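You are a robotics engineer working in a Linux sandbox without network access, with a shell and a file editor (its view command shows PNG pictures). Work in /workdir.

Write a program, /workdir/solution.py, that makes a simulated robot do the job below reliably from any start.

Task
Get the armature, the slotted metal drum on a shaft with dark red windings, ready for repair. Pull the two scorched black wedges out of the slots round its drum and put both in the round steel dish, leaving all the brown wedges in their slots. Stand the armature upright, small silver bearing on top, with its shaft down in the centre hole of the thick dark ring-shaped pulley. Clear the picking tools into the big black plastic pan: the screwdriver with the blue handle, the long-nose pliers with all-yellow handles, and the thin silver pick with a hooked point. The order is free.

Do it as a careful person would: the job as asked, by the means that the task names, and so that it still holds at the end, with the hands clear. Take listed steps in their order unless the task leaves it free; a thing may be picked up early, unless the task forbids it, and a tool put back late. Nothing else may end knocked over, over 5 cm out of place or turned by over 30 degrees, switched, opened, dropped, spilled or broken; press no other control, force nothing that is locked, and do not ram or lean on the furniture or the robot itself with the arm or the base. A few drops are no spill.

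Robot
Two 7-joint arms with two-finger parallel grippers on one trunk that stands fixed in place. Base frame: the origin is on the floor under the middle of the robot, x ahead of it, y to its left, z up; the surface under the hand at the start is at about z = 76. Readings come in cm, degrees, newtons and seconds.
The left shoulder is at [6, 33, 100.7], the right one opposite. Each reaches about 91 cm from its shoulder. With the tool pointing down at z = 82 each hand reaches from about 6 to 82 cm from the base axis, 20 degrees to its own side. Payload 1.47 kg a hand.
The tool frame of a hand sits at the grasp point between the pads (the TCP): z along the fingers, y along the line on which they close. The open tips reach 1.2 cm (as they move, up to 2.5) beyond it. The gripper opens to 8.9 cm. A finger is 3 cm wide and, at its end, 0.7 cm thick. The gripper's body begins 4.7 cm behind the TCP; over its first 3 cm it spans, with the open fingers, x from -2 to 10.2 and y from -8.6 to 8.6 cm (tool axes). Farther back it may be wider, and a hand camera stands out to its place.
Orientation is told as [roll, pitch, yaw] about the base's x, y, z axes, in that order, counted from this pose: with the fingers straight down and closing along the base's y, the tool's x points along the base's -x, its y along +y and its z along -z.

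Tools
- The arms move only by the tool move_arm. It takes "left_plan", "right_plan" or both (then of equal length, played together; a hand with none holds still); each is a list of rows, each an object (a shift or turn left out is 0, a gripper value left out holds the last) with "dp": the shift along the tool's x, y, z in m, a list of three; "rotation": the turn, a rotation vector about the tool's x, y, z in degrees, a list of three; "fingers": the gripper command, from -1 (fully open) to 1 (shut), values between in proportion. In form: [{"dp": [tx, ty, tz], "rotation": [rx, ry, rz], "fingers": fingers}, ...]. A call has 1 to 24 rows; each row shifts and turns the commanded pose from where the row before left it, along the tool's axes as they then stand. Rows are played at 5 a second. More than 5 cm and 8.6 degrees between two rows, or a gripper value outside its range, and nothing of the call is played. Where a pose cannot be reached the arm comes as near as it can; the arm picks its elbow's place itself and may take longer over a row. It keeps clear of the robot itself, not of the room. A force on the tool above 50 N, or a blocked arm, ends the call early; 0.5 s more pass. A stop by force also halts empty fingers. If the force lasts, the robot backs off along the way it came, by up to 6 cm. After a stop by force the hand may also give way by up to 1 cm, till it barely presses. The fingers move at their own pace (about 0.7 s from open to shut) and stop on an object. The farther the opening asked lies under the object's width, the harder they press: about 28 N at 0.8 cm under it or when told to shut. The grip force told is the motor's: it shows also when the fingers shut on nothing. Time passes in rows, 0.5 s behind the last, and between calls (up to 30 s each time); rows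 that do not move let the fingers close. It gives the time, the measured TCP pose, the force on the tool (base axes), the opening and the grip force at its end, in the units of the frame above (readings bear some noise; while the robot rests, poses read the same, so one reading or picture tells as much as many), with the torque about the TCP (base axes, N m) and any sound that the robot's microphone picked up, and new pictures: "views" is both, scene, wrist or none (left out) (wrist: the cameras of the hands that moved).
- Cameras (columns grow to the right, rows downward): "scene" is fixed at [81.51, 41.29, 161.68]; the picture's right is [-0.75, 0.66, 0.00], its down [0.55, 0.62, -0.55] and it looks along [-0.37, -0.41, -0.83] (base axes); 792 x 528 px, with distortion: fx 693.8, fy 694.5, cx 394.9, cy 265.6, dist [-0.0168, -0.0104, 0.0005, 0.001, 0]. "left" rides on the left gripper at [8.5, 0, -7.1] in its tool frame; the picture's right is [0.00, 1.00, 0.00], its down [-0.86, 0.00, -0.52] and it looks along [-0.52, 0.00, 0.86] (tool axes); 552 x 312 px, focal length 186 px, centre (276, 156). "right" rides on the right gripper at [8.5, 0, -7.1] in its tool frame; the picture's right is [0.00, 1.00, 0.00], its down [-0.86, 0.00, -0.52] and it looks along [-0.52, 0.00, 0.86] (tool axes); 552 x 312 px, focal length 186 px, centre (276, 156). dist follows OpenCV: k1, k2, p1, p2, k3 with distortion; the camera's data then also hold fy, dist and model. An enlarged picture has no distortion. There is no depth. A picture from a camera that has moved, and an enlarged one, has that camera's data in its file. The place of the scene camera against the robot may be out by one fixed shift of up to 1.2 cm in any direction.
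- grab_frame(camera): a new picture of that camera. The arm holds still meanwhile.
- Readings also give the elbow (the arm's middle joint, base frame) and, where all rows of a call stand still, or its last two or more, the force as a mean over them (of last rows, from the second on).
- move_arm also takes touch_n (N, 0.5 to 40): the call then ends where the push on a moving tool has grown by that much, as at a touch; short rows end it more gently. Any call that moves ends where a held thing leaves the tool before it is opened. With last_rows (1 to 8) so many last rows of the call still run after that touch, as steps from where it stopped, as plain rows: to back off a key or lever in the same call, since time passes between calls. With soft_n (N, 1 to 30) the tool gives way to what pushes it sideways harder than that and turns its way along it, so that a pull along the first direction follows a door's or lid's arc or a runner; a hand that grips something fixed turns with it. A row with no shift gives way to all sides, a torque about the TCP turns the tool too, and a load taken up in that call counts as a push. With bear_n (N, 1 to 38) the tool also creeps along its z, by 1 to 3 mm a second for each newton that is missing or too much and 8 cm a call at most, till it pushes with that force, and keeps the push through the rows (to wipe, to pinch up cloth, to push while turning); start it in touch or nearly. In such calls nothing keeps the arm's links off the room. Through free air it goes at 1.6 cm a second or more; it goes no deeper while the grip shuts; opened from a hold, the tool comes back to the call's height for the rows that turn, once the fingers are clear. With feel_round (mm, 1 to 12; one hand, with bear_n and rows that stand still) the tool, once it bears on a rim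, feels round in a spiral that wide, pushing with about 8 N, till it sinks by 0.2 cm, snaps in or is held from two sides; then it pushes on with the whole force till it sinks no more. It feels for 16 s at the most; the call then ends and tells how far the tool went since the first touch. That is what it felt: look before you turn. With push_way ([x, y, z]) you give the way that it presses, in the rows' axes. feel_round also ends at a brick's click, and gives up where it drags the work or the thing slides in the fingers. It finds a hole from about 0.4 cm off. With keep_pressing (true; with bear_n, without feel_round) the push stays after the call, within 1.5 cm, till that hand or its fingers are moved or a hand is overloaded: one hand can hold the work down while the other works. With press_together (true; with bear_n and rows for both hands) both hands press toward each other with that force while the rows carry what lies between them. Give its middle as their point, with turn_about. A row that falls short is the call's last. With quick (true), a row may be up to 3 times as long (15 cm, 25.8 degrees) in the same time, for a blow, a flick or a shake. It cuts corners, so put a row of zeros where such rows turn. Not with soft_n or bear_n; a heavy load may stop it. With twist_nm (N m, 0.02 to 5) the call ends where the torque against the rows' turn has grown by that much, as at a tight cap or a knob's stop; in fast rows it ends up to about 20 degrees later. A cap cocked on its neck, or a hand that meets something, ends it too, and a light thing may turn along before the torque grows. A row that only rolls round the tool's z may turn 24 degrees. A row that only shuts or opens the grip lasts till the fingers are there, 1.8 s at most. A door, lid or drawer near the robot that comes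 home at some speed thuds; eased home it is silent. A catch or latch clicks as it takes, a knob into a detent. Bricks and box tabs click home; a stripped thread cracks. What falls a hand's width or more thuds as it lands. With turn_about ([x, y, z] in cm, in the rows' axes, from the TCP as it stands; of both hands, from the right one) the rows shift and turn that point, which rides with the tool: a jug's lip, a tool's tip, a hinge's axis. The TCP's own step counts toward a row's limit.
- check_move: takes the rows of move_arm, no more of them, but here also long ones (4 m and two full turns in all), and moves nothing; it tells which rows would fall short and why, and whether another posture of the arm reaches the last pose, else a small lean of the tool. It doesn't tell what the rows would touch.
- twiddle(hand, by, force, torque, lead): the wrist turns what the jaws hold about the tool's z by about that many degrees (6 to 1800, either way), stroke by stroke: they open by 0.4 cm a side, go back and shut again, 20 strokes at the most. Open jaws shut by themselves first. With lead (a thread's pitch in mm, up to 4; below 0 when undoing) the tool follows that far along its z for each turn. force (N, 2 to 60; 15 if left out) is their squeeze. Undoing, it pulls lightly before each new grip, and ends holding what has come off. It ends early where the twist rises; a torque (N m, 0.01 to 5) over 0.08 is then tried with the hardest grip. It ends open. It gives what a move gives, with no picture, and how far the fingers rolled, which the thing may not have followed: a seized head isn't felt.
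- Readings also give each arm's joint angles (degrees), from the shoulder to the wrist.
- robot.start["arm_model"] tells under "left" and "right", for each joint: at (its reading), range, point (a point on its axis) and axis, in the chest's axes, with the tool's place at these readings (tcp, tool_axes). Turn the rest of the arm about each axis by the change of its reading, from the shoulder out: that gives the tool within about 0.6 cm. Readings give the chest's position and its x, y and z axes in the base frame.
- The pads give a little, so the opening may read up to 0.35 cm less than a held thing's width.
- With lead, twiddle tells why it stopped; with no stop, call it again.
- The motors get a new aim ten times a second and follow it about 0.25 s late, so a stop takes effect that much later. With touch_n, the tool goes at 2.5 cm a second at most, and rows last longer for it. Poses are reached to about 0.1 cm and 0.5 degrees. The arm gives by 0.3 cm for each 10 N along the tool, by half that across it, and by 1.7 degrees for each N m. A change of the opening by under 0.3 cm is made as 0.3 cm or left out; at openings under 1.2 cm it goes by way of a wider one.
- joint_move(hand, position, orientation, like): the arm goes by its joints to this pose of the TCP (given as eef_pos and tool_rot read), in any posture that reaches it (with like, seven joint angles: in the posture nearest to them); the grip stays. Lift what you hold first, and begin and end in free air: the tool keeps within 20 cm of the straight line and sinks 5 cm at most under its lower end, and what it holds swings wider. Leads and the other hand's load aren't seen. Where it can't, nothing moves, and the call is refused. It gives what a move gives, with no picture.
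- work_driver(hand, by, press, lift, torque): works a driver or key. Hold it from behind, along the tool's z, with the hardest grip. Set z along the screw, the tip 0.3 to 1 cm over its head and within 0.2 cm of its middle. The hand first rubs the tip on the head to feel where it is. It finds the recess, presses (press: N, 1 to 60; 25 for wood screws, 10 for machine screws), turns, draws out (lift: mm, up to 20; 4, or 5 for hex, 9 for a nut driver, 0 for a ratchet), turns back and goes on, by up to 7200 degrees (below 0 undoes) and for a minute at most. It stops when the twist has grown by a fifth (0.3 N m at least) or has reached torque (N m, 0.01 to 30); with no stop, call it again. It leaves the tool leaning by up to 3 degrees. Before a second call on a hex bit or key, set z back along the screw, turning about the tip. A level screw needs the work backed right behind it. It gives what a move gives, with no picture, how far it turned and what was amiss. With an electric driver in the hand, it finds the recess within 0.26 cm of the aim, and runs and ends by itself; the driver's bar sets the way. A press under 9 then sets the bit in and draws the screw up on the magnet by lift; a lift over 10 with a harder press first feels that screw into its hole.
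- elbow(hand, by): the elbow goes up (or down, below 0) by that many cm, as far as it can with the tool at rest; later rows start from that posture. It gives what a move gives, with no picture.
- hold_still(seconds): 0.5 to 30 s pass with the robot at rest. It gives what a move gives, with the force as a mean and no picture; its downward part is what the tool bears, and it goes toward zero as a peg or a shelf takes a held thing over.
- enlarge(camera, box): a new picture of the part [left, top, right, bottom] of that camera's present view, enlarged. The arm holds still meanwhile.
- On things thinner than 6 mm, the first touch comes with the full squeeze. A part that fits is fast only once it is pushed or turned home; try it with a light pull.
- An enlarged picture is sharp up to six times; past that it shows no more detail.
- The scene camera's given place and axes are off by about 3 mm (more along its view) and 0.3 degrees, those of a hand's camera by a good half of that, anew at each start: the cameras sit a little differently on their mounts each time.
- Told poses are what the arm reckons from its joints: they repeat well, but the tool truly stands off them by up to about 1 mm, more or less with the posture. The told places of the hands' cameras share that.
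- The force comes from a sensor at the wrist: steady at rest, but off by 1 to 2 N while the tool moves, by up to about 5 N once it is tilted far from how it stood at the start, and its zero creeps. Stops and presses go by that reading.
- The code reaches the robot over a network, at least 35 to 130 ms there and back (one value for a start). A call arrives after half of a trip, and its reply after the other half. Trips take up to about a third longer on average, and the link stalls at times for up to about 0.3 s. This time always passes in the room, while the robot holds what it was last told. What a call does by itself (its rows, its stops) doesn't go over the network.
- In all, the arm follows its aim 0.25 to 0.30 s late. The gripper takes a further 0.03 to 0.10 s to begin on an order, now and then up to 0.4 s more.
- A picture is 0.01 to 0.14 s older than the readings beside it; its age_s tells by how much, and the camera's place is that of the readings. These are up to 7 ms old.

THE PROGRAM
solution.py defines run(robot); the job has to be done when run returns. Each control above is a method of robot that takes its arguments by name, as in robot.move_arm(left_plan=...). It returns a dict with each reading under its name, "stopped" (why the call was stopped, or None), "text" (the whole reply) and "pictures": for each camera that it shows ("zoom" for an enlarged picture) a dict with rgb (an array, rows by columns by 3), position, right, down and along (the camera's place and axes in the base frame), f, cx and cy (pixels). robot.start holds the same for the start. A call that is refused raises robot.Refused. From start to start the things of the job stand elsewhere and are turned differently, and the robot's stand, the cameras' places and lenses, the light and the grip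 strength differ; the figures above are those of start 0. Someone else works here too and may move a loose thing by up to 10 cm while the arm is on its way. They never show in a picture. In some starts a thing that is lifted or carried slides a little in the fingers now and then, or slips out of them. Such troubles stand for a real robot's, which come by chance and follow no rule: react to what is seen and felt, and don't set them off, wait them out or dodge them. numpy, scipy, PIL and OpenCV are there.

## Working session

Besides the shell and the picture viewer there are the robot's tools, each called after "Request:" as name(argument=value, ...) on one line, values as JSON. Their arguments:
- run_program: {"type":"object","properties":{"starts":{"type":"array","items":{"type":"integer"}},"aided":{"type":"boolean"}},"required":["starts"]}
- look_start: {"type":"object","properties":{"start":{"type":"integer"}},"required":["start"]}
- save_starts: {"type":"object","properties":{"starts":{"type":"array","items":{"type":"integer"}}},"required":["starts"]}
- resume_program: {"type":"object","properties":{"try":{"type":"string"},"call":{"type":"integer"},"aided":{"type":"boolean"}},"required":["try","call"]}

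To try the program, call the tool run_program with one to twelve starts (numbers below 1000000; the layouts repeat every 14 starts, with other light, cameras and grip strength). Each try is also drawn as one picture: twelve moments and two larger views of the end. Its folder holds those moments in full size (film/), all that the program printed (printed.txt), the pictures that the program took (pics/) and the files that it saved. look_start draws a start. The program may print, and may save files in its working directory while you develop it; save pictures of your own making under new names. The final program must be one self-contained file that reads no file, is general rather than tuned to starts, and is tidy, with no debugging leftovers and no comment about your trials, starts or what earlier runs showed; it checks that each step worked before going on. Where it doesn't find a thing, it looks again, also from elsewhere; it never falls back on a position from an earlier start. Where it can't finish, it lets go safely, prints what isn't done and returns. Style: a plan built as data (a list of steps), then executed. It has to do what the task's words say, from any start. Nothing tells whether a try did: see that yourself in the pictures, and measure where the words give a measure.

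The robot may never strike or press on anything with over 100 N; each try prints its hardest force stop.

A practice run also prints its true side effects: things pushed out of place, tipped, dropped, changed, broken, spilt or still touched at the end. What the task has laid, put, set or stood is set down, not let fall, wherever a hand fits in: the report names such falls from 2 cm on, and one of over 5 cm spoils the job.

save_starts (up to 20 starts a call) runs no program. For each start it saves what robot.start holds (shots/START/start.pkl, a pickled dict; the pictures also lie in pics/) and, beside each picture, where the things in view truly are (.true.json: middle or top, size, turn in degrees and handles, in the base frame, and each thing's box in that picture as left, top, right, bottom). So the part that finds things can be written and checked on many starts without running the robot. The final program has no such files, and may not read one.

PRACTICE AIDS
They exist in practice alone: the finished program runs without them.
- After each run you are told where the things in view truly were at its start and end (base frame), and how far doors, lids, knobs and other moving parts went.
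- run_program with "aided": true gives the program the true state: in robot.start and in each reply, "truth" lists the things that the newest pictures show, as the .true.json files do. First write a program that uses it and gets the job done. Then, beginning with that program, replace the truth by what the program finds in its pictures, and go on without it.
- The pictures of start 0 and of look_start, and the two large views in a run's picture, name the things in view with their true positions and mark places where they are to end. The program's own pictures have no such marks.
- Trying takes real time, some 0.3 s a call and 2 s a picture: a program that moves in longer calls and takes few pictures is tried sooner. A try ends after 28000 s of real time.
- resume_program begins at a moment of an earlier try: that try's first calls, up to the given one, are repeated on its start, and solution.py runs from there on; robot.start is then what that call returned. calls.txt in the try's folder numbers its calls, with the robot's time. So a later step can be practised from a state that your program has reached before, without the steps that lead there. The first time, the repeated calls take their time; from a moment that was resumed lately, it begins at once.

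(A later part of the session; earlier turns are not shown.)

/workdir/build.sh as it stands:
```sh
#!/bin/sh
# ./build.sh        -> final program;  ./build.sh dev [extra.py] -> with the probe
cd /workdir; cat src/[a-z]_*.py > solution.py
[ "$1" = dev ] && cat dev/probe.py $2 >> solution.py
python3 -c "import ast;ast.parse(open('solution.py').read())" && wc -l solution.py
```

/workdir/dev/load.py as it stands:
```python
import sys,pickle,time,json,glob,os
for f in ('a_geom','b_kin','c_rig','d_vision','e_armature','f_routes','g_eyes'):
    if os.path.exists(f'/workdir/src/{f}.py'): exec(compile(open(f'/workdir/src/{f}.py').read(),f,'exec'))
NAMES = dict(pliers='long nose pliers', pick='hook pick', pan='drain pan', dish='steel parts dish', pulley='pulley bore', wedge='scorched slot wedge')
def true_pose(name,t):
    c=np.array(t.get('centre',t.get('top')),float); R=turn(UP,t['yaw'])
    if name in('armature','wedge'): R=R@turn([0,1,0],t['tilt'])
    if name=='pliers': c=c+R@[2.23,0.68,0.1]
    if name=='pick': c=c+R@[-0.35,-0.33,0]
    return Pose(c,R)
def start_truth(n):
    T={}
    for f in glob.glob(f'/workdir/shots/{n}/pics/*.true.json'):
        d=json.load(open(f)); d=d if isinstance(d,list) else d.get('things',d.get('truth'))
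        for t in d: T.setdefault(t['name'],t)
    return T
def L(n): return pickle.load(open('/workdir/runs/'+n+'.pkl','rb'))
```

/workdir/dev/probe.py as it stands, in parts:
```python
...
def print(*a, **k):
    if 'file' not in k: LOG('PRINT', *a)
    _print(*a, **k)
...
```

```bash
cd /workdir && grep -A3 "^ROUTE wedge" runs/058_start148/log.txt | grep -v "^--" | grep -v " dish " | cut -c1-120 | grep -v PRINT | head -90; grep -n "wedges (" runs/058_start148/log.txt | tail -12; ls runs/058_start148/pics | wc -l
```

```text
ROUTE wedge left (0, 0, 10, -5) t 250
  feel left 1.2 z 79.52
  clasp left 0.16 N 24.4
ROUTE wedge right (0, 0, 10, 51) t 409
  feel right 1.9 z 80.22
ROUTE wedge right (0, 0, 18, 39) t 452
  feel right 1.88 z 80.32
ROUTE wedge left (0, 0, 10, -32) t 540
  feel left 0.19 z 85.21
  feel left 2.17 z 80.49
ROUTE wedge left (1, 0, 10, 9) t 590
  feel left 2.2 z 80.52
ROUTE wedge right (0, 0, 10, 11) t 638
  feel right 1.81 z 80.13
ROUTE wedge right (1, 0, 10, 8) t 682
  feel right 1.85 z 80.17
ROUTE wedge right (0, 180, -15, 10) t 737
  feel right 1.85 z 80.25
ROUTE wedge left (1, 0, 10, 9) t 785
  feel left 2.22 z 80.54
ROUTE wedge left (0, 0, 10, 11) t 866
  feel left 2.15 z 80.47
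ROUTE wedge right (0, 0, 10, 6) t 917
  feel right 1.81 z 80.13
ROUTE wedge right (1, 0, 10, 10) t 971
  feel right 0.15 z 85.32
  feel right 1.86 z 80.18
ROUTE wedge left (0, 180, 10, 9) t 1019
  feel left 2.19 z 80.51
ROUTE wedge right (1, 0, 18, 12) t 1067
  feel right 1.87 z 80.31
ROUTE wedge left (0, 180, -15, 7) t 1113
  feel left 2.21 z 80.61
ROUTE wedge right (0, 180, 10, -79) t 1182
  feel right 1.89 z 80.21
ROUTE wedge right (1, 180, -15, 9) t 1226
  feel right 1.88 z 80.28
ROUTE wedge right (0, 180, -15, 12) t 1271
  feel right 1.86 z 80.26
ROUTE wedge left (1, 180, -15, 11) t 1325
  feel left 2.22 z 80.62
ROUTE wedge right (0, 0, 18, 16) t 1382
  feel right 0.18 z 85.3
  feel right 1.85 z 80.29
ROUTE wedge left (0, 0, 10, 9) t 1434
  feel left 2.1 z 80.42
371:  v291 wedges (0.64, [61.6, 0.4]) true [[61.6, 0.6, 76.6], [33.5, -17.1, 78.4]]
374:  v294 wedges (0.61, [70.4, -7.0]) true [[61.6, 0.6, 76.6], [33.5, -17.1, 78.4]]
376:  v296 wedges (0.58, [61.5, 0.5]) true [[61.6, 0.6, 76.6], [33.5, -17.1, 78.4]]
386:  v303 wedges (0.66, [61.7, 0.3]) true [[61.6, 0.6, 76.6], [33.5, -17.1, 78.4]]
391:  v308 wedges (0.58, [61.5, 0.5]) true [[61.6, 0.6, 76.6], [33.5, -17.1, 78.4]]
406:  v320 wedges (0.59, [61.6, 0.5]) true [[61.6, 0.6, 76.6], [33.5, -17.1, 78.4]]
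411:  v325 wedges (0.63, [61.5, 0.7]) true [[61.6, 0.6, 76.6], [33.5, -17.1, 78.4]]
421:  v332 wedges (0.6, [61.7, 0.4]) true [[61.6, 0.6, 76.6], [33.5, -17.1, 78.4]]
426:  v337 wedges (0.64, [61.5, 0.7]) true [[61.6, 0.6, 76.6], [33.5, -17.1, 78.4]]
437:  v344 wedges (0.64, [61.6, 0.5]) true [[61.6, 0.6, 76.6], [33.5, -17.1, 78.4]]
440:  v347 wedges (0.63, [70.4, -7.0]) true [[61.6, 0.6, 76.6], [33.5, -17.1, 78.4]]
442:  v349 wedges (0.58, [61.5, 0.5]) true [[61.6, 0.6, 76.6], [33.5, -17.1, 78.4]]
720
```

```bash
cd /workdir && cat /tmp/pick.py; cat /tmp/sheet.py; cat dev/wv.py
```

```text
import sys,glob,cv2,numpy as np
run=sys.argv[1]; tiles=[]
for n in sys.argv[2:]:
    f=glob.glob(f'/workdir/runs/{run}/pics/{int(n):03d}_*.png')[0]
    im=cv2.resize(cv2.imread(f),(480,272),interpolation=cv2.INTER_AREA)
    cv2.putText(im,f.split('/')[-1],(4,16),0,0.55,(0,255,255),2); tiles.append(im)
while len(tiles)%3: tiles.append(np.zeros_like(tiles[0]))
cv2.imwrite('/tmp/a.png',np.vstack([np.hstack(tiles[i:i+3]) for i in range(0,len(tiles),3)]))
import sys,glob,cv2,numpy as np,json
run=sys.argv[1]; lo,hi=int(sys.argv[2]),int(sys.argv[3])
fs=[f for f in sorted(glob.glob(f'/workdir/runs/{run}/pics/*.png')) if lo<=int(f.split('/')[-1].split('_')[0])<=hi]
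tiles=[]
for f in fs:
    im=cv2.imread(f); im=cv2.resize(im,(480,272),interpolation=cv2.INTER_AREA)
    cv2.putText(im,f.split('/')[-1],(4,16),0,0.55,(0,255,255),2); tiles.append(im)
while len(tiles)%4: tiles.append(np.zeros_like(tiles[0]))
cv2.imwrite('/tmp/a.png',np.vstack([np.hstack(tiles[i:i+4]) for i in range(0,len(tiles),4)]))
exec(open('/workdir/dev/load.py').read())
def load(run,n):
    v=pickle.load(open(f'/workdir/runs/{run}/v{n:03d}.pkl','rb')); p=dict(v['pic']); p['rgb']=cv2.imdecode(p['rgb'],1)[...,::-1]
    return View(p,v['screens']),v
def true_arm(v):
    t=v['truth']['armature']; c=np.array(t['centre'],float)
    b=v['truth'].get('armature bearing')
    ax=unit(np.array(b['centre'])-c) if b and abs(np.linalg.norm(np.array(b['centre'])-c)-4.35)<0.4 else true_pose('armature',t).R[:,2]
    return Pose(c,frame(ax,[1,0.1,0]))
```

```bash
cd /workdir && python3 /tmp/sheet.py 058_start148 676 719; ls runs/058_start148/pics | tail -8; python3 - <<'E'
import glob,cv2,numpy as np
fs=sorted(glob.glob('/workdir/runs/058_start148/pics/*.png'))
print(len(fs)); 
sel=fs[-26:-2]
tiles=[]
for f in sel:
    im=cv2.resize(cv2.imread(f),(400,226),interpolation=cv2.INTER_AREA); cv2.putText(im,f.split('/')[-1],(4,16),0,0.55,(0,255,255),2); tiles.append(im)
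cv2.imwrite('/tmp/a.png',np.vstack([np.hstack(tiles[i:i+4]) for i in range(0,len(tiles),4)]))
E
```

```text
991_zoom.json
991_zoom.png
992_zoom.json
992_zoom.png
995_zoom.json
995_zoom.png
998_zoom.json
998_zoom.png
360
```

View /tmp/a.png

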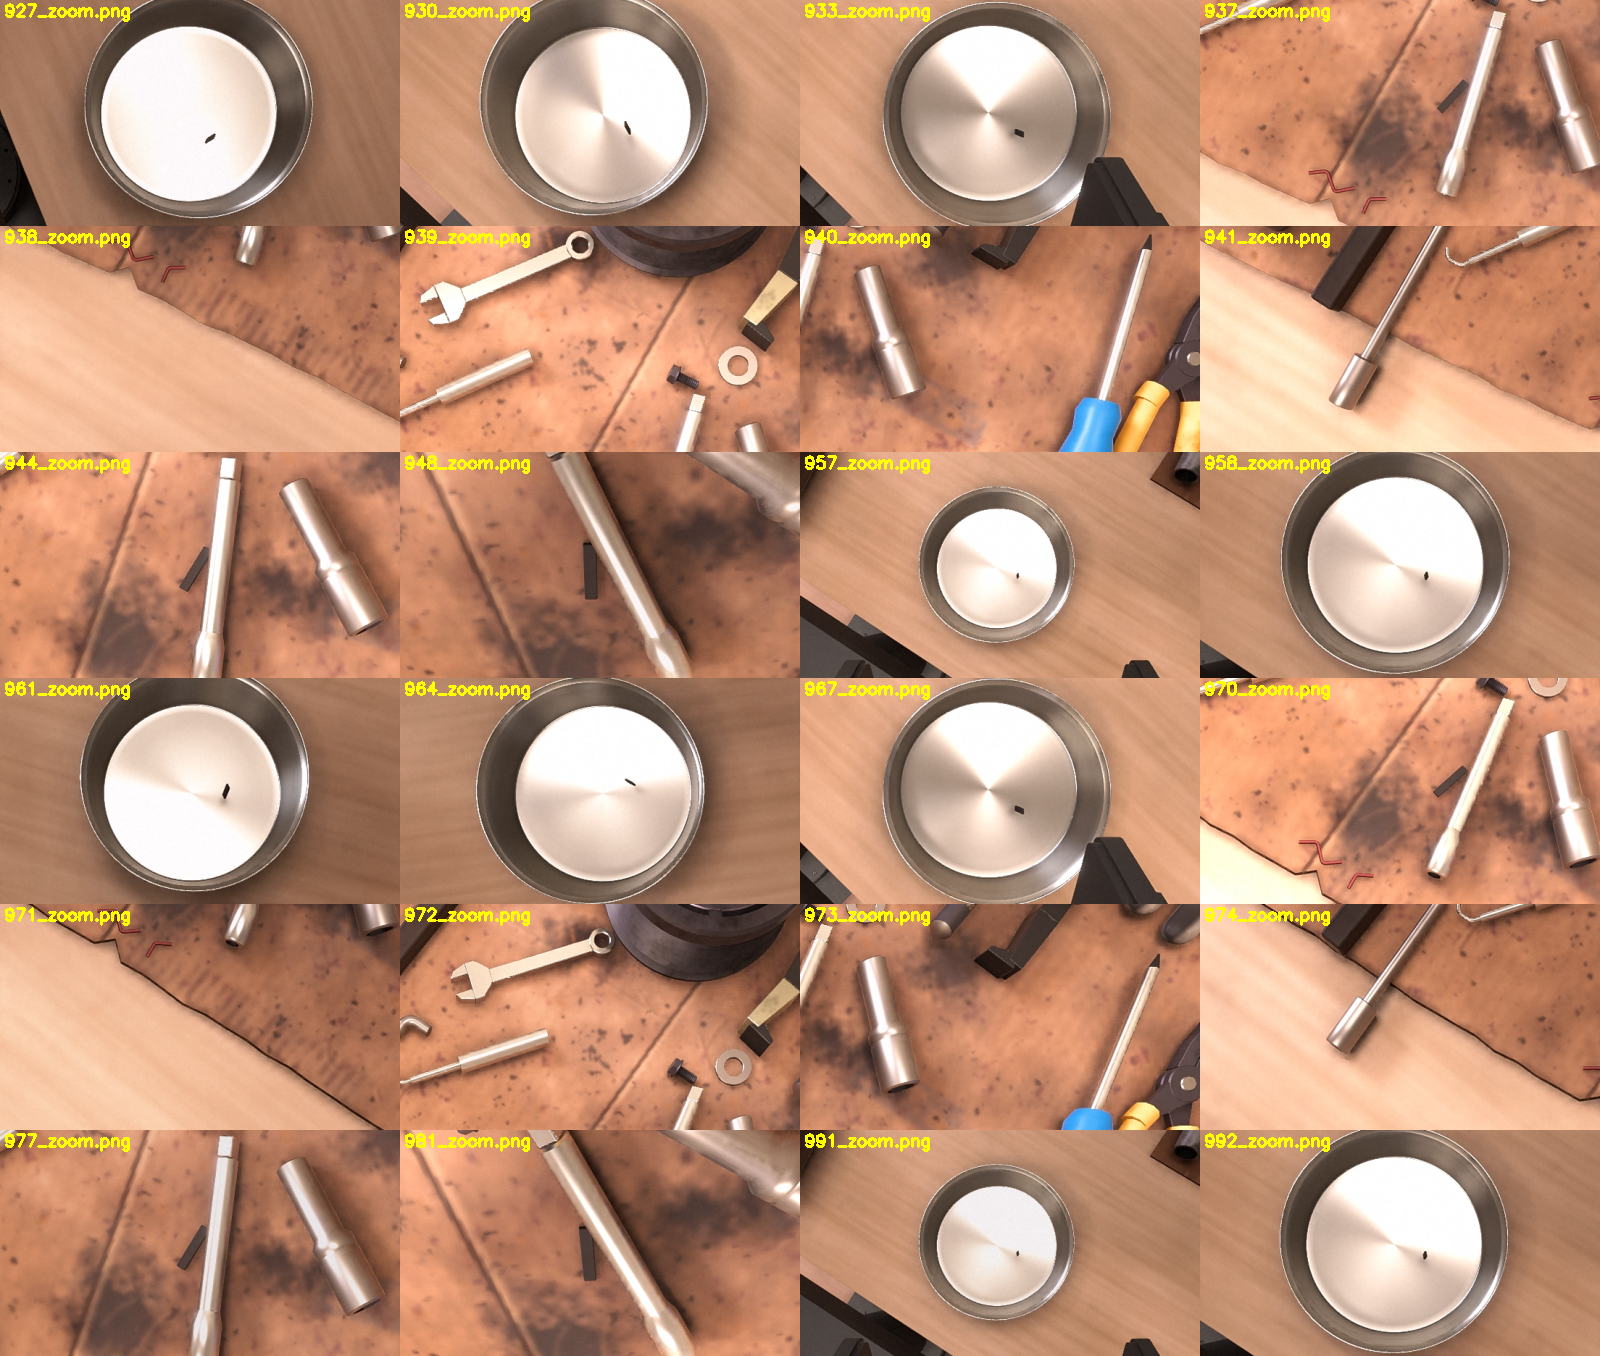

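```bash
cd /workdir && ./build.sh && awk 'length>120' solution.py | wc -l && grep -n -i "truth\|DEV\|open(\|pickle\|LOG(" solution.py; python3 -m pyflakes solution.py 2>/dev/null; head -40 solution.py; cp solution.py dev/final_v6.py
```

```text
1954 solution.py
0
483:        r, g, b = np.moveaxis(np.log(blurred(rgb, 0.6) + 8), -1, 0)
"""Get the armature ready for repair.

The armature is stood in the pulley, its two scorched wedges are pulled and laid in the dish, and the pick, the
screwdriver and the pliers are laid in the pan. PLAN, at the end, lists the steps. Each has a check made with the
cameras and an action that is repeated, in another way if need be, till the check holds.

Lengths are in cm, angles in degrees unless a name says otherwise, and forces in N.
"""

import itertools
from collections import Counter, namedtuple
from contextlib import suppress

import cv2
import numpy as np
from scipy.spatial.transform import Rotation

UP = np.array([0.0, 0.0, 1.0])
SIDE = {"left": 1.0, "right": -1.0}
OTHER = {"left": "right", "right": "left"}

Pose = namedtuple("Pose", "p R")


class Setback(Exception):
    """A step did not go as meant; it may be tried again."""


class OutOfReach(Setback):
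    """Neither arm has a way to make the move."""


class Lost(Setback):
    """A thing is not to be found."""


# --------------------------------------------------------------------------- geometry

def unit(v):
    v = np.asarray(v, float)
```

Request:
run_program(starts=[238,239,240,241,242,243,244,245,246,247])

```text
start 238: the program ran to its end; ended at 547 s after 273 calls; force stops 0; side effects: none; picture: runs/059_start238/film.png
truly, at the start (base frame, cm): scorched slot wedge middle [64.1, 5.2, 83.7], turned -132.0 degrees; steel parts dish middle [32.8, -11.6, 78.1], turned 37.0 degrees; scorched slot wedge middle [61.6, 7.0, 83.3], turned -132.0 degrees; armature middle [62.7, 5.2, 80.2], turned -132.0 degrees; pulley bore top [75.2, 8.1, 76.8], turned -90.0 degrees; screwdriver middle [67.0, -15.1, 77.8], turned 17.0 degrees; drain pan middle [28.6, 16.3, 78.9], turned -176.0 degrees; long nose pliers middle [69.5, -19.1, 77.0], turned 14.0 degrees; hook pick middle [59.7, 11.9, 76.9], turned -32.0 degrees; compressor shaft middle [57.6, 25.4, 87.8], turned to -0.0 degrees (shut 0.0, open 360.0); compressor middle [58.0, 26.1, 82.0], turned -90.0 degrees; socket wrench middle [53.4, 15.0, 76.8], turned 4.0 degrees; armature bearing middle [60.4, 2.6, 82.9], turned to -0.0 degrees (shut 0.0, open 360.0); slot wedge middle [64.2, 6.8, 82.9], turned -132.0 degrees; cold chisel middle [62.9, 18.4, 77.0], turned 1.0 degrees; 8 mm spanner middle [66.1, 12.4, 76.7], turned 147.0 degrees
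truly, at the end (base frame, cm): steel parts dish middle [32.8, -11.6, 78.1], turned 37.0 degrees; armature middle [74.9, 8.0, 82.3], turned 29.0 degrees; screwdriver middle [28.8, 18.3, 77.7], turned 14.0 degrees; drain pan middle [28.6, 16.2, 78.9], turned -177.0 degrees; long nose pliers middle [31.2, 12.6, 76.9], turned 2.0 degrees; hook pick middle [29.0, 21.1, 76.8], turned 2.0 degrees
truly, parts that move: compressor shaft turns from 0 (shut) to 360 (open) degrees: -0 at the start, -0 to -0 on the way, -0 at the end; armature bearing turns from 0 (shut) to 360 (open) degrees: -0 at the start, -0 to 0.6 on the way, 0.6 at the end; long nose pliers handle turns from 0 (shut) to 32 (open) degrees: 0 at the start, 0 to 0 on the way, 0 at the end; puller tip slides from -50 (shut) to 20 (open) mm: -0 at the start, -0 to -0 on the way, -0 at the end; puller right jaw turns from -8 (shut) to 30 (open) degrees: -0 at the start, -0 to -0 on the way, -0 at the end; pulley bearing turns from 0 (shut) to 360 (open) degrees: -0 at the start, -0 to -0 on the way, -0 at the end; puller screw turns from 0 (shut) to 360 (open) degrees: -0 at the start, -0 to -0 on the way, -0 at the end
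The job is done.

start 239: the program ran to its end; ended at 563 s after 266 calls; force stops 0; side effects: none; picture: runs/059_start239/film.png
truly, at the start (base frame, cm): scorched slot wedge middle [64.1, 0.1, 83.7], turned -132.0 degrees; steel parts dish middle [31.1, -40.3, 78.1], turned -18.0 degrees; scorched slot wedge middle [61.6, 2.0, 83.3], turned -132.0 degrees; armature middle [62.7, 0.2, 80.2], turned -132.0 degrees; pulley bore top [75.2, 3.1, 76.8], turned -90.0 degrees; screwdriver middle [67.0, -20.1, 77.8], turned 17.0 degrees; drain pan middle [30.7, -9.6, 78.9], turned -2.0 degrees; long nose pliers middle [69.5, -24.1, 77.0], turned 14.0 degrees; hook pick middle [59.7, 6.9, 76.9], turned -32.0 degrees; compressor shaft middle [57.6, 20.4, 87.8], turned to -0.0 degrees (shut 0.0, open 360.0); armature bearing middle [60.4, -2.4, 82.9], turned to -0.0 degrees (shut 0.0, open 360.0); wire scrap middle [54.5, -1.6, 76.6], turned -82.0 degrees; extension bar middle [61.4, -5.6, 77.0], turned -164.0 degrees; deep socket middle [64.2, -9.5, 77.3], turned -129.0 degrees; long nose pliers handle middle [68.2, -22.8, 77.0], turned to 0.0 degrees (shut 0.0, open 32.0); compressor middle [58.0, 21.1, 82.0], turned -90.0 degrees
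truly, at the end (base frame, cm): scorched slot wedge middle [31.4, -37.7, 77.6], turned 99.0 degrees; steel parts dish middle [31.1, -40.3, 78.1], turned -18.0 degrees; scorched slot wedge middle [32.0, -42.5, 77.6], turned -90.0 degrees; armature middle [75.2, 3.1, 82.3], turned 18.0 degrees; screwdriver middle [30.5, -7.9, 77.7], turned 178.0 degrees; drain pan middle [30.7, -9.2, 78.9], turned -2.0 degrees; long nose pliers middle [31.7, -12.9, 76.9], turned -2.0 degrees; hook pick middle [30.5, -4.5, 76.8], turned -2.0 degrees
truly, parts that move: compressor shaft turns from 0 (shut) to 360 (open) degrees: -0 at the start, -0 to -0 on the way, -0 at the end; armature bearing turns from 0 (shut) to 360 (open) degrees: -0 at the start, -0.5 to 8.9 on the way, 8.7 at the end; long nose pliers handle turns from 0 (shut) to 32 (open) degrees: 0 at the start, 0 to 0 on the way, -0 at the end; puller tip slides from -50 (shut) to 20 (open) mm: -0 at the start, -0 to -0 on the way, -0 at the end; puller right jaw turns from -8 (shut) to 30 (open) degrees: -0 at the start, -0 to -0 on the way, -0 at the end; pulley bearing turns from 0 (shut) to 360 (open) degrees: -0 at the start, -0 to -0 on the way, -0 at the end; puller screw turns from 0 (shut) to 360 (open) degrees: -0 at the start, -0 to -0 on the way, -0 at the end
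The job is done.

start 240: the program ran to its end; ended at 589 s after 268 calls; force stops 0; side effects: none; picture: runs/059_start240/film.png
truly, at the start (base frame, cm): scorched slot wedge middle [64.1, 5.2, 83.7], turned -132.0 degrees; steel parts dish middle [35.9, -14.0, 78.1], turned -19.0 degrees; scorched slot wedge middle [61.6, 7.0, 83.3], turned -132.0 degrees; armature middle [62.7, 5.2, 80.2], turned -132.0 degrees; pulley bore top [75.2, 8.1, 76.8], turned -90.0 degrees; screwdriver middle [67.0, -15.1, 77.8], turned 17.0 degrees; drain pan middle [31.1, 25.3, 78.9], turned 53.0 degrees; long nose pliers middle [69.5, -19.1, 77.0], turned 14.0 degrees; hook pick middle [59.7, 11.9, 76.9], turned -32.0 degrees; compressor shaft middle [57.6, 25.4, 87.8], turned to -0.0 degrees (shut 0.0, open 360.0); compressor middle [58.0, 26.1, 82.0], turned -90.0 degrees; socket wrench middle [53.4, 15.0, 76.8], turned 4.0 degrees; armature bearing middle [60.4, 2.6, 82.9], turned to -0.0 degrees (shut 0.0, open 360.0); slot wedge middle [64.2, 6.8, 82.9], turned -132.0 degrees; cold chisel middle [62.9, 18.4, 77.0], turned 1.0 degrees; wire scrap middle [54.5, 3.4, 76.6], turned -82.0 degrees
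truly, at the end (base frame, cm): steel parts dish middle [35.9, -14.0, 78.1], turned -19.0 degrees; armature middle [75.4, 8.2, 82.3], turned 23.0 degrees; screwdriver middle [30.1, 26.3, 77.7], turned 54.0 degrees; drain pan middle [31.2, 25.3, 78.9], turned 52.0 degrees; long nose pliers middle [35.5, 24.9, 76.9], turned 51.0 degrees; hook pick middle [28.0, 28.6, 76.8], turned 53.0 degrees
truly, parts that move: compressor shaft turns from 0 (shut) to 360 (open) degrees: -0 at the start, -0 to -0 on the way, -0 at the end; armature bearing turns from 0 (shut) to 360 (open) degrees: -0 at the start, -0.7 to 8.2 on the way, 8.2 at the end; long nose pliers handle turns from 0 (shut) to 32 (open) degrees: 0 at the start, 0 to 0 on the way, -0 at the end; puller tip slides from -50 (shut) to 20 (open) mm: -0 at the start, -0 to -0 on the way, -0 at the end; puller right jaw turns from -8 (shut) to 30 (open) degrees: -0 at the start, -0 to -0 on the way, -0 at the end; pulley bearing turns from 0 (shut) to 360 (open) degrees: -0 at the start, -0 to -0 on the way, -0 at the end; puller screw turns from 0 (shut) to 360 (open) degrees: -0 at the start, -0 to -0 on the way, -0 at the end
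The job is done.

start 241: the program ran to its end; ended at 581 s after 278 calls; force stops 0; side effects: none; picture: runs/059_start241/film.png
truly, at the start (base frame, cm): scorched slot wedge middle [64.1, -4.9, 83.7], turned -132.0 degrees; steel parts dish middle [34.4, -23.5, 78.1], turned -46.0 degrees; scorched slot wedge middle [61.6, -3.0, 83.3], turned -132.0 degrees; armature middle [62.7, -4.8, 80.2], turned -132.0 degrees; pulley bore top [75.2, -1.9, 76.8], turned -90.0 degrees; screwdriver middle [67.0, -25.1, 77.8], turned 17.0 degrees; drain pan middle [33.3, 24.6, 78.9], turned -89.0 degrees; long nose pliers middle [69.5, -29.1, 77.0], turned 14.0 degrees; hook pick middle [59.7, 1.9, 76.9], turned -32.0 degrees; compressor shaft middle [57.6, 15.4, 87.8], turned to -0.0 degrees (shut 0.0, open 360.0); compressor middle [58.0, 16.1, 82.0], turned -90.0 degrees; socket wrench middle [53.4, 5.0, 76.8], turned 4.0 degrees; armature bearing middle [60.4, -7.4, 82.9], turned to -0.0 degrees (shut 0.0, open 360.0); slot wedge middle [64.2, -3.2, 82.9], turned -132.0 degrees; wire scrap middle [54.5, -6.6, 76.6], turned -82.0 degrees; cold chisel middle [62.9, 8.3, 77.0], turned 1.0 degrees
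truly, at the end (base frame, cm): steel parts dish middle [34.4, -23.5, 78.1], turned -46.0 degrees; armature middle [74.6, -2.4, 82.3], turned 25.0 degrees; pulley bore top [75.2, -1.9, 76.8], turned -90.0 degrees; screwdriver middle [31.1, 24.6, 77.7], turned 95.0 degrees; drain pan middle [33.1, 24.6, 78.9], turned -90.0 degrees; long nose pliers middle [36.8, 26.3, 76.9], turned 90.0 degrees; hook pick middle [29.1, 24.7, 76.8], turned -89.0 degrees
truly, parts that move: compressor shaft turns from 0 (shut) to 360 (open) degrees: -0 at the start, -0 to -0 on the way, -0 at the end; armature bearing turns from 0 (shut) to 360 (open) degrees: -0 at the start, -4.5 to 1.7 on the way, -2 at the end; long nose pliers handle turns from 0 (shut) to 32 (open) degrees: 0 at the start, 0 to 0 on the way, -0 at the end; puller tip slides from -50 (shut) to 20 (open) mm: -0 at the start, -0 to -0 on the way, -0 at the end; puller right jaw turns from -8 (shut) to 30 (open) degrees: -0 at the start, -0 to -0 on the way, -0 at the end; pulley bearing turns from 0 (shut) to 360 (open) degrees: -0 at the start, -0 to -0 on the way, -0 at the end; puller left jaw turns from -8 (shut) to 30 (open) degrees: -0 at the start, -0 to -0 on the way, -0 at the end; puller screw turns from 0 (shut) to 360 (open) degrees: -0 at the start, -0 to -0 on the way, -0 at the end
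The job is done.

start 242: the program ran to its end; ended at 564 s after 269 calls; force stops 0; side effects: none; picture: runs/059_start242/film.png
truly, at the start (base frame, cm): scorched slot wedge middle [64.1, 5.1, 83.7], turned -132.0 degrees; steel parts dish middle [39.5, -8.4, 78.1], turned 104.0 degrees; scorched slot wedge middle [61.6, 7.0, 83.3], turned -132.0 degrees; armature middle [62.7, 5.2, 80.2], turned -132.0 degrees; pulley bore top [75.2, 8.1, 76.8], turned -90.0 degrees; screwdriver middle [67.0, -15.1, 77.8], turned 17.0 degrees; drain pan middle [28.7, 25.3, 78.9], turned -93.0 degrees; long nose pliers middle [69.5, -19.1, 77.0], turned 14.0 degrees; hook pick middle [59.7, 11.9, 76.9], turned -32.0 degrees; compressor shaft middle [57.6, 25.4, 87.8], turned to -0.0 degrees (shut 0.0, open 360.0); armature bearing middle [60.4, 2.6, 82.9], turned to -0.0 degrees (shut 0.0, open 360.0); wire scrap middle [54.5, 3.4, 76.6], turned -82.0 degrees; deep socket middle [64.2, -4.5, 77.3], turned -129.0 degrees; extension bar middle [61.4, -0.6, 77.0], turned -164.0 degrees; long nose pliers handle middle [68.2, -17.8, 77.0], turned to 0.0 degrees (shut 0.0, open 32.0); compressor middle [58.0, 26.1, 82.0], turned -90.0 degrees
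truly, at the end (base frame, cm): steel parts dish middle [39.5, -8.4, 78.1], turned 104.0 degrees; armature middle [75.1, 8.0, 82.3], turned 31.0 degrees; screwdriver middle [27.8, 25.3, 77.7], turned 88.0 degrees; drain pan middle [28.9, 25.3, 78.9], turned -94.0 degrees; long nose pliers middle [33.0, 26.9, 76.9], turned 86.0 degrees; hook pick middle [24.2, 25.9, 76.8], turned 87.0 degrees
truly, parts that move: compressor shaft turns from 0 (shut) to 360 (open) degrees: -0 at the start, -0 to -0 on the way, -0 at the end; armature bearing turns from 0 (shut) to 360 (open) degrees: -0 at the start, -2.4 to -0 on the way, -1.9 at the end; long nose pliers handle turns from 0 (shut) to 32 (open) degrees: 0 at the start, 0 to 0 on the way, -0 at the end; puller tip slides from -50 (shut) to 20 (open) mm: -0 at the start, -0 to -0 on the way, -0 at the end; puller right jaw turns from -8 (shut) to 30 (open) degrees: -0 at the start, -0 to -0 on the way, -0 at the end; pulley bearing turns from 0 (shut) to 360 (open) degrees: -0 at the start, -0 to -0 on the way, 0 at the end; puller screw turns from 0 (shut) to 360 (open) degrees: -0 at the start, -0 to -0 on the way, -0 at the end
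The job is done.

start 243: the program ran to its end; ended at 574 s after 266 calls; force stops 0; side effects: none; picture: runs/059_start243/film.png
truly, at the start (base frame, cm): scorched slot wedge middle [69.1, 5.1, 83.7], turned -132.0 degrees; steel parts dish middle [45.3, -31.9, 78.1], turned -3.0 degrees; scorched slot wedge middle [66.6, 7.0, 83.3], turned -132.0 degrees; armature middle [67.7, 5.2, 80.2], turned -132.0 degrees; pulley bore top [80.2, 8.1, 76.8], turned -90.0 degrees; screwdriver middle [72.0, -15.1, 77.8], turned 17.0 degrees; drain pan middle [34.1, -4.2, 78.9], turned -75.0 degrees; long nose pliers middle [74.5, -19.1, 77.0], turned 14.0 degrees; hook pick middle [64.7, 11.9, 76.9], turned -32.0 degrees; compressor shaft middle [62.6, 25.4, 87.8], turned to -0.0 degrees (shut 0.0, open 360.0); socket wrench middle [58.4, 15.0, 76.8], turned 4.0 degrees; armature bearing middle [65.4, 2.6, 82.9], turned to -0.0 degrees (shut 0.0, open 360.0); slot wedge middle [66.5, 8.1, 81.8], turned -132.0 degrees; compressor middle [63.0, 26.1, 82.0], turned -90.0 degrees; wire scrap middle [59.5, 3.4, 76.6], turned -82.0 degrees; slot wedge middle [68.3, 7.5, 82.8], turned -132.0 degrees
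truly, at the end (base frame, cm): scorched slot wedge middle [45.5, -29.6, 77.6], turned 115.0 degrees; steel parts dish middle [45.3, -31.9, 78.1], turned -3.0 degrees; scorched slot wedge middle [45.4, -33.8, 77.6], turned -72.0 degrees; armature middle [80.0, 8.0, 82.3], turned 30.0 degrees; screwdriver middle [31.5, -5.0, 77.7], turned -86.0 degrees; drain pan middle [33.7, -4.3, 78.9], turned -75.0 degrees; long nose pliers middle [36.6, -1.7, 76.9], turned 103.0 degrees; hook pick middle [29.8, -5.8, 76.8], turned -76.0 degrees
truly, parts that move: compressor shaft turns from 0 (shut) to 360 (open) degrees: -0 at the start, -0 to -0 on the way, -0 at the end; armature bearing turns from 0 (shut) to 360 (open) degrees: -0 at the start, -0.4 to -0 on the way, -0.3 at the end; long nose pliers handle turns from 0 (shut) to 32 (open) degrees: 0 at the start, 0 to 0 on the way, 0 at the end; puller tip slides from -50 (shut) to 20 (open) mm: -0 at the start, -0 to -0 on the way, -0 at the end; puller right jaw turns from -8 (shut) to 30 (open) degrees: -0 at the start, -0 to -0 on the way, -0 at the end; pulley bearing turns from 0 (shut) to 360 (open) degrees: 0 at the start, 0 to 0 on the way, -0 at the end
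The job is done.

start 244: the program ran to its end; ended at 573 s after 272 calls; force stops 0; side effects: none; picture: runs/059_start244/film.png
truly, at the start (base frame, cm): scorched slot wedge middle [64.1, 5.1, 83.7], turned -132.0 degrees; steel parts dish middle [36.8, -12.0, 78.1], turned 7.0 degrees; scorched slot wedge middle [61.6, 7.0, 83.3], turned -132.0 degrees; armature middle [62.7, 5.2, 80.2], turned -132.0 degrees; pulley bore top [75.2, 8.1, 76.8], turned -90.0 degrees; screwdriver middle [67.0, -15.1, 77.8], turned 17.0 degrees; drain pan middle [33.5, 12.3, 78.9], turned -80.0 degrees; long nose pliers middle [69.5, -19.1, 77.0], turned 14.0 degrees; hook pick middle [59.7, 11.9, 76.9], turned -32.0 degrees; compressor shaft middle [57.6, 25.4, 87.8], turned to -0.0 degrees (shut 0.0, open 360.0); socket wrench middle [53.4, 15.0, 76.8], turned 4.0 degrees; armature bearing middle [60.4, 2.6, 82.9], turned to -0.0 degrees (shut 0.0, open 360.0); compressor middle [58.0, 26.1, 82.0], turned -90.0 degrees; wire scrap middle [54.5, 3.4, 76.6], turned -82.0 degrees; slot wedge middle [63.3, 7.5, 82.8], turned -132.0 degrees; slot wedge middle [64.2, 6.8, 82.9], turned -132.0 degrees
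truly, at the end (base frame, cm): scorched slot wedge middle [37.5, -9.6, 77.6], turned 107.0 degrees; steel parts dish middle [36.8, -12.0, 78.1], turned 7.0 degrees; armature middle [75.0, 7.9, 82.3], turned 36.0 degrees; screwdriver middle [31.5, 11.6, 77.7], turned 108.0 degrees; drain pan middle [33.3, 12.3, 78.9], turned -80.0 degrees; long nose pliers middle [36.6, 14.6, 76.9], turned 100.0 degrees; hook pick middle [29.1, 11.8, 76.8], turned -80.0 degrees
truly, parts that move: compressor shaft turns from 0 (shut) to 360 (open) degrees: -0 at the start, -0 to -0 on the way, -0 at the end; armature bearing turns from 0 (shut) to 360 (open) degrees: -0 at the start, -7.6 to 0.3 on the way, -7.5 at the end; long nose pliers handle turns from 0 (shut) to 32 (open) degrees: 0 at the start, 0 to 0 on the way, 0 at the end; puller tip slides from -50 (shut) to 20 (open) mm: -0 at the start, -0 to -0 on the way, -0 at the end; puller right jaw turns from -8 (shut) to 30 (open) degrees: -0 at the start, -0 to -0 on the way, -0 at the end; pulley bearing turns from 0 (shut) to 360 (open) degrees: -0 at the start, -0 to -0 on the way, -0 at the end; puller screw turns from 0 (shut) to 360 (open) degrees: -0 at the start, -0 to -0 on the way, -0 at the end
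The job is done.

start 245: the program ran to its end; ended at 631 s after 299 calls; force stops 0; side effects: none; picture: runs/059_start245/film.png
truly, at the start (base frame, cm): scorched slot wedge middle [64.1, 0.1, 83.7], turned -132.0 degrees; steel parts dish middle [38.5, -24.5, 78.1], turned -83.0 degrees; scorched slot wedge middle [61.6, 2.0, 83.3], turned -132.0 degrees; armature middle [62.7, 0.2, 80.2], turned -132.0 degrees; pulley bore top [75.2, 3.1, 76.8], turned -90.0 degrees; screwdriver middle [67.0, -20.1, 77.8], turned 17.0 degrees; drain pan middle [30.8, 20.9, 78.9], turned -163.0 degrees; long nose pliers middle [69.5, -24.1, 77.0], turned 14.0 degrees; hook pick middle [59.7, 6.9, 76.9], turned -32.0 degrees; compressor shaft middle [57.6, 20.4, 87.8], turned to -0.0 degrees (shut 0.0, open 360.0); armature bearing middle [60.4, -2.4, 82.9], turned to -0.0 degrees (shut 0.0, open 360.0); socket wrench middle [53.4, 10.0, 76.8], turned 4.0 degrees; deep socket middle [64.2, -9.5, 77.3], turned -129.0 degrees; extension bar middle [61.4, -5.6, 77.0], turned -164.0 degrees; wire scrap middle [54.5, -1.6, 76.6], turned -82.0 degrees; compressor middle [58.0, 21.1, 82.0], turned -90.0 degrees
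truly, at the end (base frame, cm): steel parts dish middle [38.5, -24.5, 78.1], turned -83.0 degrees; scorched slot wedge middle [39.0, -26.5, 77.6], turned -59.0 degrees; armature middle [74.6, 3.1, 82.3], turned 57.0 degrees; screwdriver middle [30.2, 23.1, 77.7], turned 28.0 degrees; drain pan middle [30.8, 21.1, 78.9], turned -163.0 degrees; long nose pliers middle [33.2, 18.0, 76.9], turned 15.0 degrees; hook pick middle [29.2, 25.3, 77.2], turned 16.0 degrees
truly, parts that move: compressor shaft turns from 0 (shut) to 360 (open) degrees: -0 at the start, -0 to -0 on the way, -0 at the end; armature bearing turns from 0 (shut) to 360 (open) degrees: -0 at the start, -0 to 2.3 on the way, 1.8 at the end; long nose pliers handle turns from 0 (shut) to 32 (open) degrees: 0 at the start, 0 to 0 on the way, 0 at the end; puller tip slides from -50 (shut) to 20 (open) mm: -0 at the start, -0 to -0 on the way, -0 at the end; puller right jaw turns from -8 (shut) to 30 (open) degrees: -0 at the start, -0 to -0 on the way, -0 at the end; pulley bearing turns from 0 (shut) to 360 (open) degrees: -0 at the start, -0 to -0 on the way, -0 at the end; puller screw turns from 0 (shut) to 360 (open) degrees: -0 at the start, -0 to -0 on the way, -0 at the end; puller left jaw turns from -8 (shut) to 30 (open) degrees: -0 at the start, -0 to -0 on the way, -0 at the end
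Setback on the way to 'the armature stands upright in the pulley': the armature slipped out of the fingers.
The job is done.

start 246: the program ran to its end; ended at 555 s after 270 calls; force stops 0; side effects: none; picture: runs/059_start246/film.png
truly, at the start (base frame, cm): scorched slot wedge middle [64.1, 5.2, 83.7], turned -132.0 degrees; steel parts dish middle [33.1, -14.8, 78.1], turned 59.0 degrees; scorched slot wedge middle [61.6, 7.0, 83.3], turned -132.0 degrees; armature middle [62.7, 5.2, 80.2], turned -132.0 degrees; pulley bore top [75.2, 8.1, 76.8], turned -90.0 degrees; screwdriver middle [67.0, -15.1, 77.8], turned 17.0 degrees; drain pan middle [27.7, 17.6, 78.9], turned -84.0 degrees; long nose pliers middle [69.5, -19.1, 77.0], turned 14.0 degrees; hook pick middle [59.7, 11.9, 76.9], turned -32.0 degrees; compressor shaft middle [57.6, 25.4, 87.8], turned to -0.0 degrees (shut 0.0, open 360.0); socket wrench middle [53.4, 15.0, 76.8], turned 4.0 degrees; compressor middle [58.0, 26.1, 82.0], turned -90.0 degrees; armature bearing middle [60.4, 2.6, 82.9], turned to -0.0 degrees (shut 0.0, open 360.0); slot wedge middle [63.3, 7.5, 82.8], turned -132.0 degrees; wire scrap middle [54.5, 3.4, 76.6], turned -82.0 degrees; slot wedge middle [64.2, 6.8, 82.9], turned -132.0 degrees
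truly, at the end (base frame, cm): steel parts dish middle [33.1, -14.8, 78.1], turned 59.0 degrees; armature middle [75.2, 8.0, 82.3], turned 31.0 degrees; screwdriver middle [26.0, 17.3, 77.7], turned 108.0 degrees; drain pan middle [27.9, 17.7, 78.9], turned -84.0 degrees; long nose pliers middle [31.5, 19.9, 76.9], turned 95.0 degrees; hook pick middle [24.2, 16.9, 76.8], turned -86.0 degrees
truly, parts that move: compressor shaft turns from 0 (shut) to 360 (open) degrees: -0 at the start, -0 to -0 on the way, -0 at the end; armature bearing turns from 0 (shut) to 360 (open) degrees: -0 at the start, -2.4 to 0.4 on the way, -2.3 at the end; long nose pliers handle turns from 0 (shut) to 32 (open) degrees: 0 at the start, 0 to 0 on the way, 0 at the end; puller tip slides from -50 (shut) to 20 (open) mm: -0 at the start, -0 to -0 on the way, -0 at the end; puller right jaw turns from -8 (shut) to 30 (open) degrees: -0 at the start, -0 to -0 on the way, -0 at the end; pulley bearing turns from 0 (shut) to 360 (open) degrees: -0 at the start, -0 to -0 on the way, 0 at the end; puller screw turns from 0 (shut) to 360 (open) degrees: -0 at the start, -0 to -0 on the way, -0 at the end
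The job is done.

start 247: the program ran to its end; ended at 581 s after 272 calls; force stops 0; side effects: none; picture: runs/059_start247/film.png
truly, at the start (base frame, cm): scorched slot wedge middle [64.1, 5.2, 83.7], turned -132.0 degrees; steel parts dish middle [38.9, -19.1, 78.1], turned -174.0 degrees; scorched slot wedge middle [61.6, 7.0, 83.3], turned -132.0 degrees; armature middle [62.7, 5.2, 80.2], turned -132.0 degrees; pulley bore top [75.2, 8.1, 76.8], turned -90.0 degrees; screwdriver middle [67.0, -15.1, 77.8], turned 17.0 degrees; drain pan middle [29.0, 33.1, 78.9], turned -111.0 degrees; long nose pliers middle [69.5, -19.1, 77.0], turned 14.0 degrees; hook pick middle [59.7, 11.9, 76.9], turned -32.0 degrees; compressor shaft middle [57.6, 25.4, 87.8], turned to -0.0 degrees (shut 0.0, open 360.0); socket wrench middle [53.4, 15.0, 76.8], turned 4.0 degrees; compressor middle [58.0, 26.1, 82.0], turned -90.0 degrees; armature bearing middle [60.4, 2.6, 82.9], turned to -0.0 degrees (shut 0.0, open 360.0); slot wedge middle [63.3, 7.5, 82.8], turned -132.0 degrees; wire scrap middle [54.5, 3.4, 76.6], turned -82.0 degrees; cold chisel middle [62.9, 18.4, 77.0], turned 1.0 degrees
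truly, at the end (base frame, cm): steel parts dish middle [38.9, -19.1, 78.1], turned -174.0 degrees; armature middle [75.4, 8.1, 82.3], turned 30.0 degrees; pulley bore top [75.2, 8.1, 76.8], turned -90.0 degrees; screwdriver middle [27.9, 33.2, 77.7], turned 69.0 degrees; drain pan middle [29.3, 33.0, 78.9], turned -111.0 degrees; long nose pliers middle [33.3, 32.8, 76.9], turned 68.0 degrees; hook pick middle [25.1, 34.4, 76.8], turned 69.0 degrees; long nose pliers handle middle [31.4, 32.5, 76.9], turned to 0.0 degrees (shut 0.0, open 32.0)
truly, parts that move: compressor shaft turns from 0 (shut) to 360 (open) degrees: -0 at the start, -0 to -0 on the way, -0 at the end; armature bearing turns from 0 (shut) to 360 (open) degrees: -0 at the start, -2.6 to 1.1 on the way, -2.1 at the end; long nose pliers handle turns from 0 (shut) to 32 (open) degrees: 0 at the start, 0 to 0 on the way, 0 at the end; puller tip slides from -50 (shut) to 20 (open) mm: -0 at the start, -0 to -0 on the way, -0 at the end; puller right jaw turns from -8 (shut) to 30 (open) degrees: -0 at the start, -0 to -0 on the way, -0 at the end; pulley bearing turns from 0 (shut) to 360 (open) degrees: -0 at the start, -0 to -0 on the way, -0 at the end; puller left jaw turns from -8 (shut) to 30 (open) degrees: -0 at the start, -0 to -0 on the way, -0 at the end; puller screw turns from 0 (shut) to 360 (open) degrees: -0 at the start, -0 to -0 on the way, -0 at the end
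The job is done.
```

```bash
cd /workdir && cat dev/ends.py && python3 dev/ends.py 059
```

```text
# ends.py RUNPREFIX... -> /tmp/a.png : the last dish and armature close-ups of each try
import sys, glob, cv2, numpy as np
tiles=[]
for d in sorted(sum([glob.glob('runs/%s*'%p) for p in sys.argv[1:]],[])):
    z=sorted(glob.glob(d+'/pics/*_zoom.png'), key=lambda f:int(f.split('/')[-1].split('_')[0]))
    row=[]
    for f in (z[-3], z[-1]):
        im=cv2.imread(f); h,w=im.shape[:2]; im=im[:, (w-h)//2:(w+h)//2]; im=cv2.resize(im,(250,250),interpolation=cv2.INTER_AREA)
        cv2.putText(im,d.split('start')[-1]+' '+f.split('/')[-1][:3],(4,16),0,0.55,(0,255,255),2); row.append(im)
    tiles.append(np.hstack(row))
while len(tiles)%3: tiles.append(np.zeros_like(tiles[0]))
cv2.imwrite('/tmp/a.png',np.vstack([np.hstack(tiles[i:i+3]) for i in range(0,len(tiles),3)]))
```

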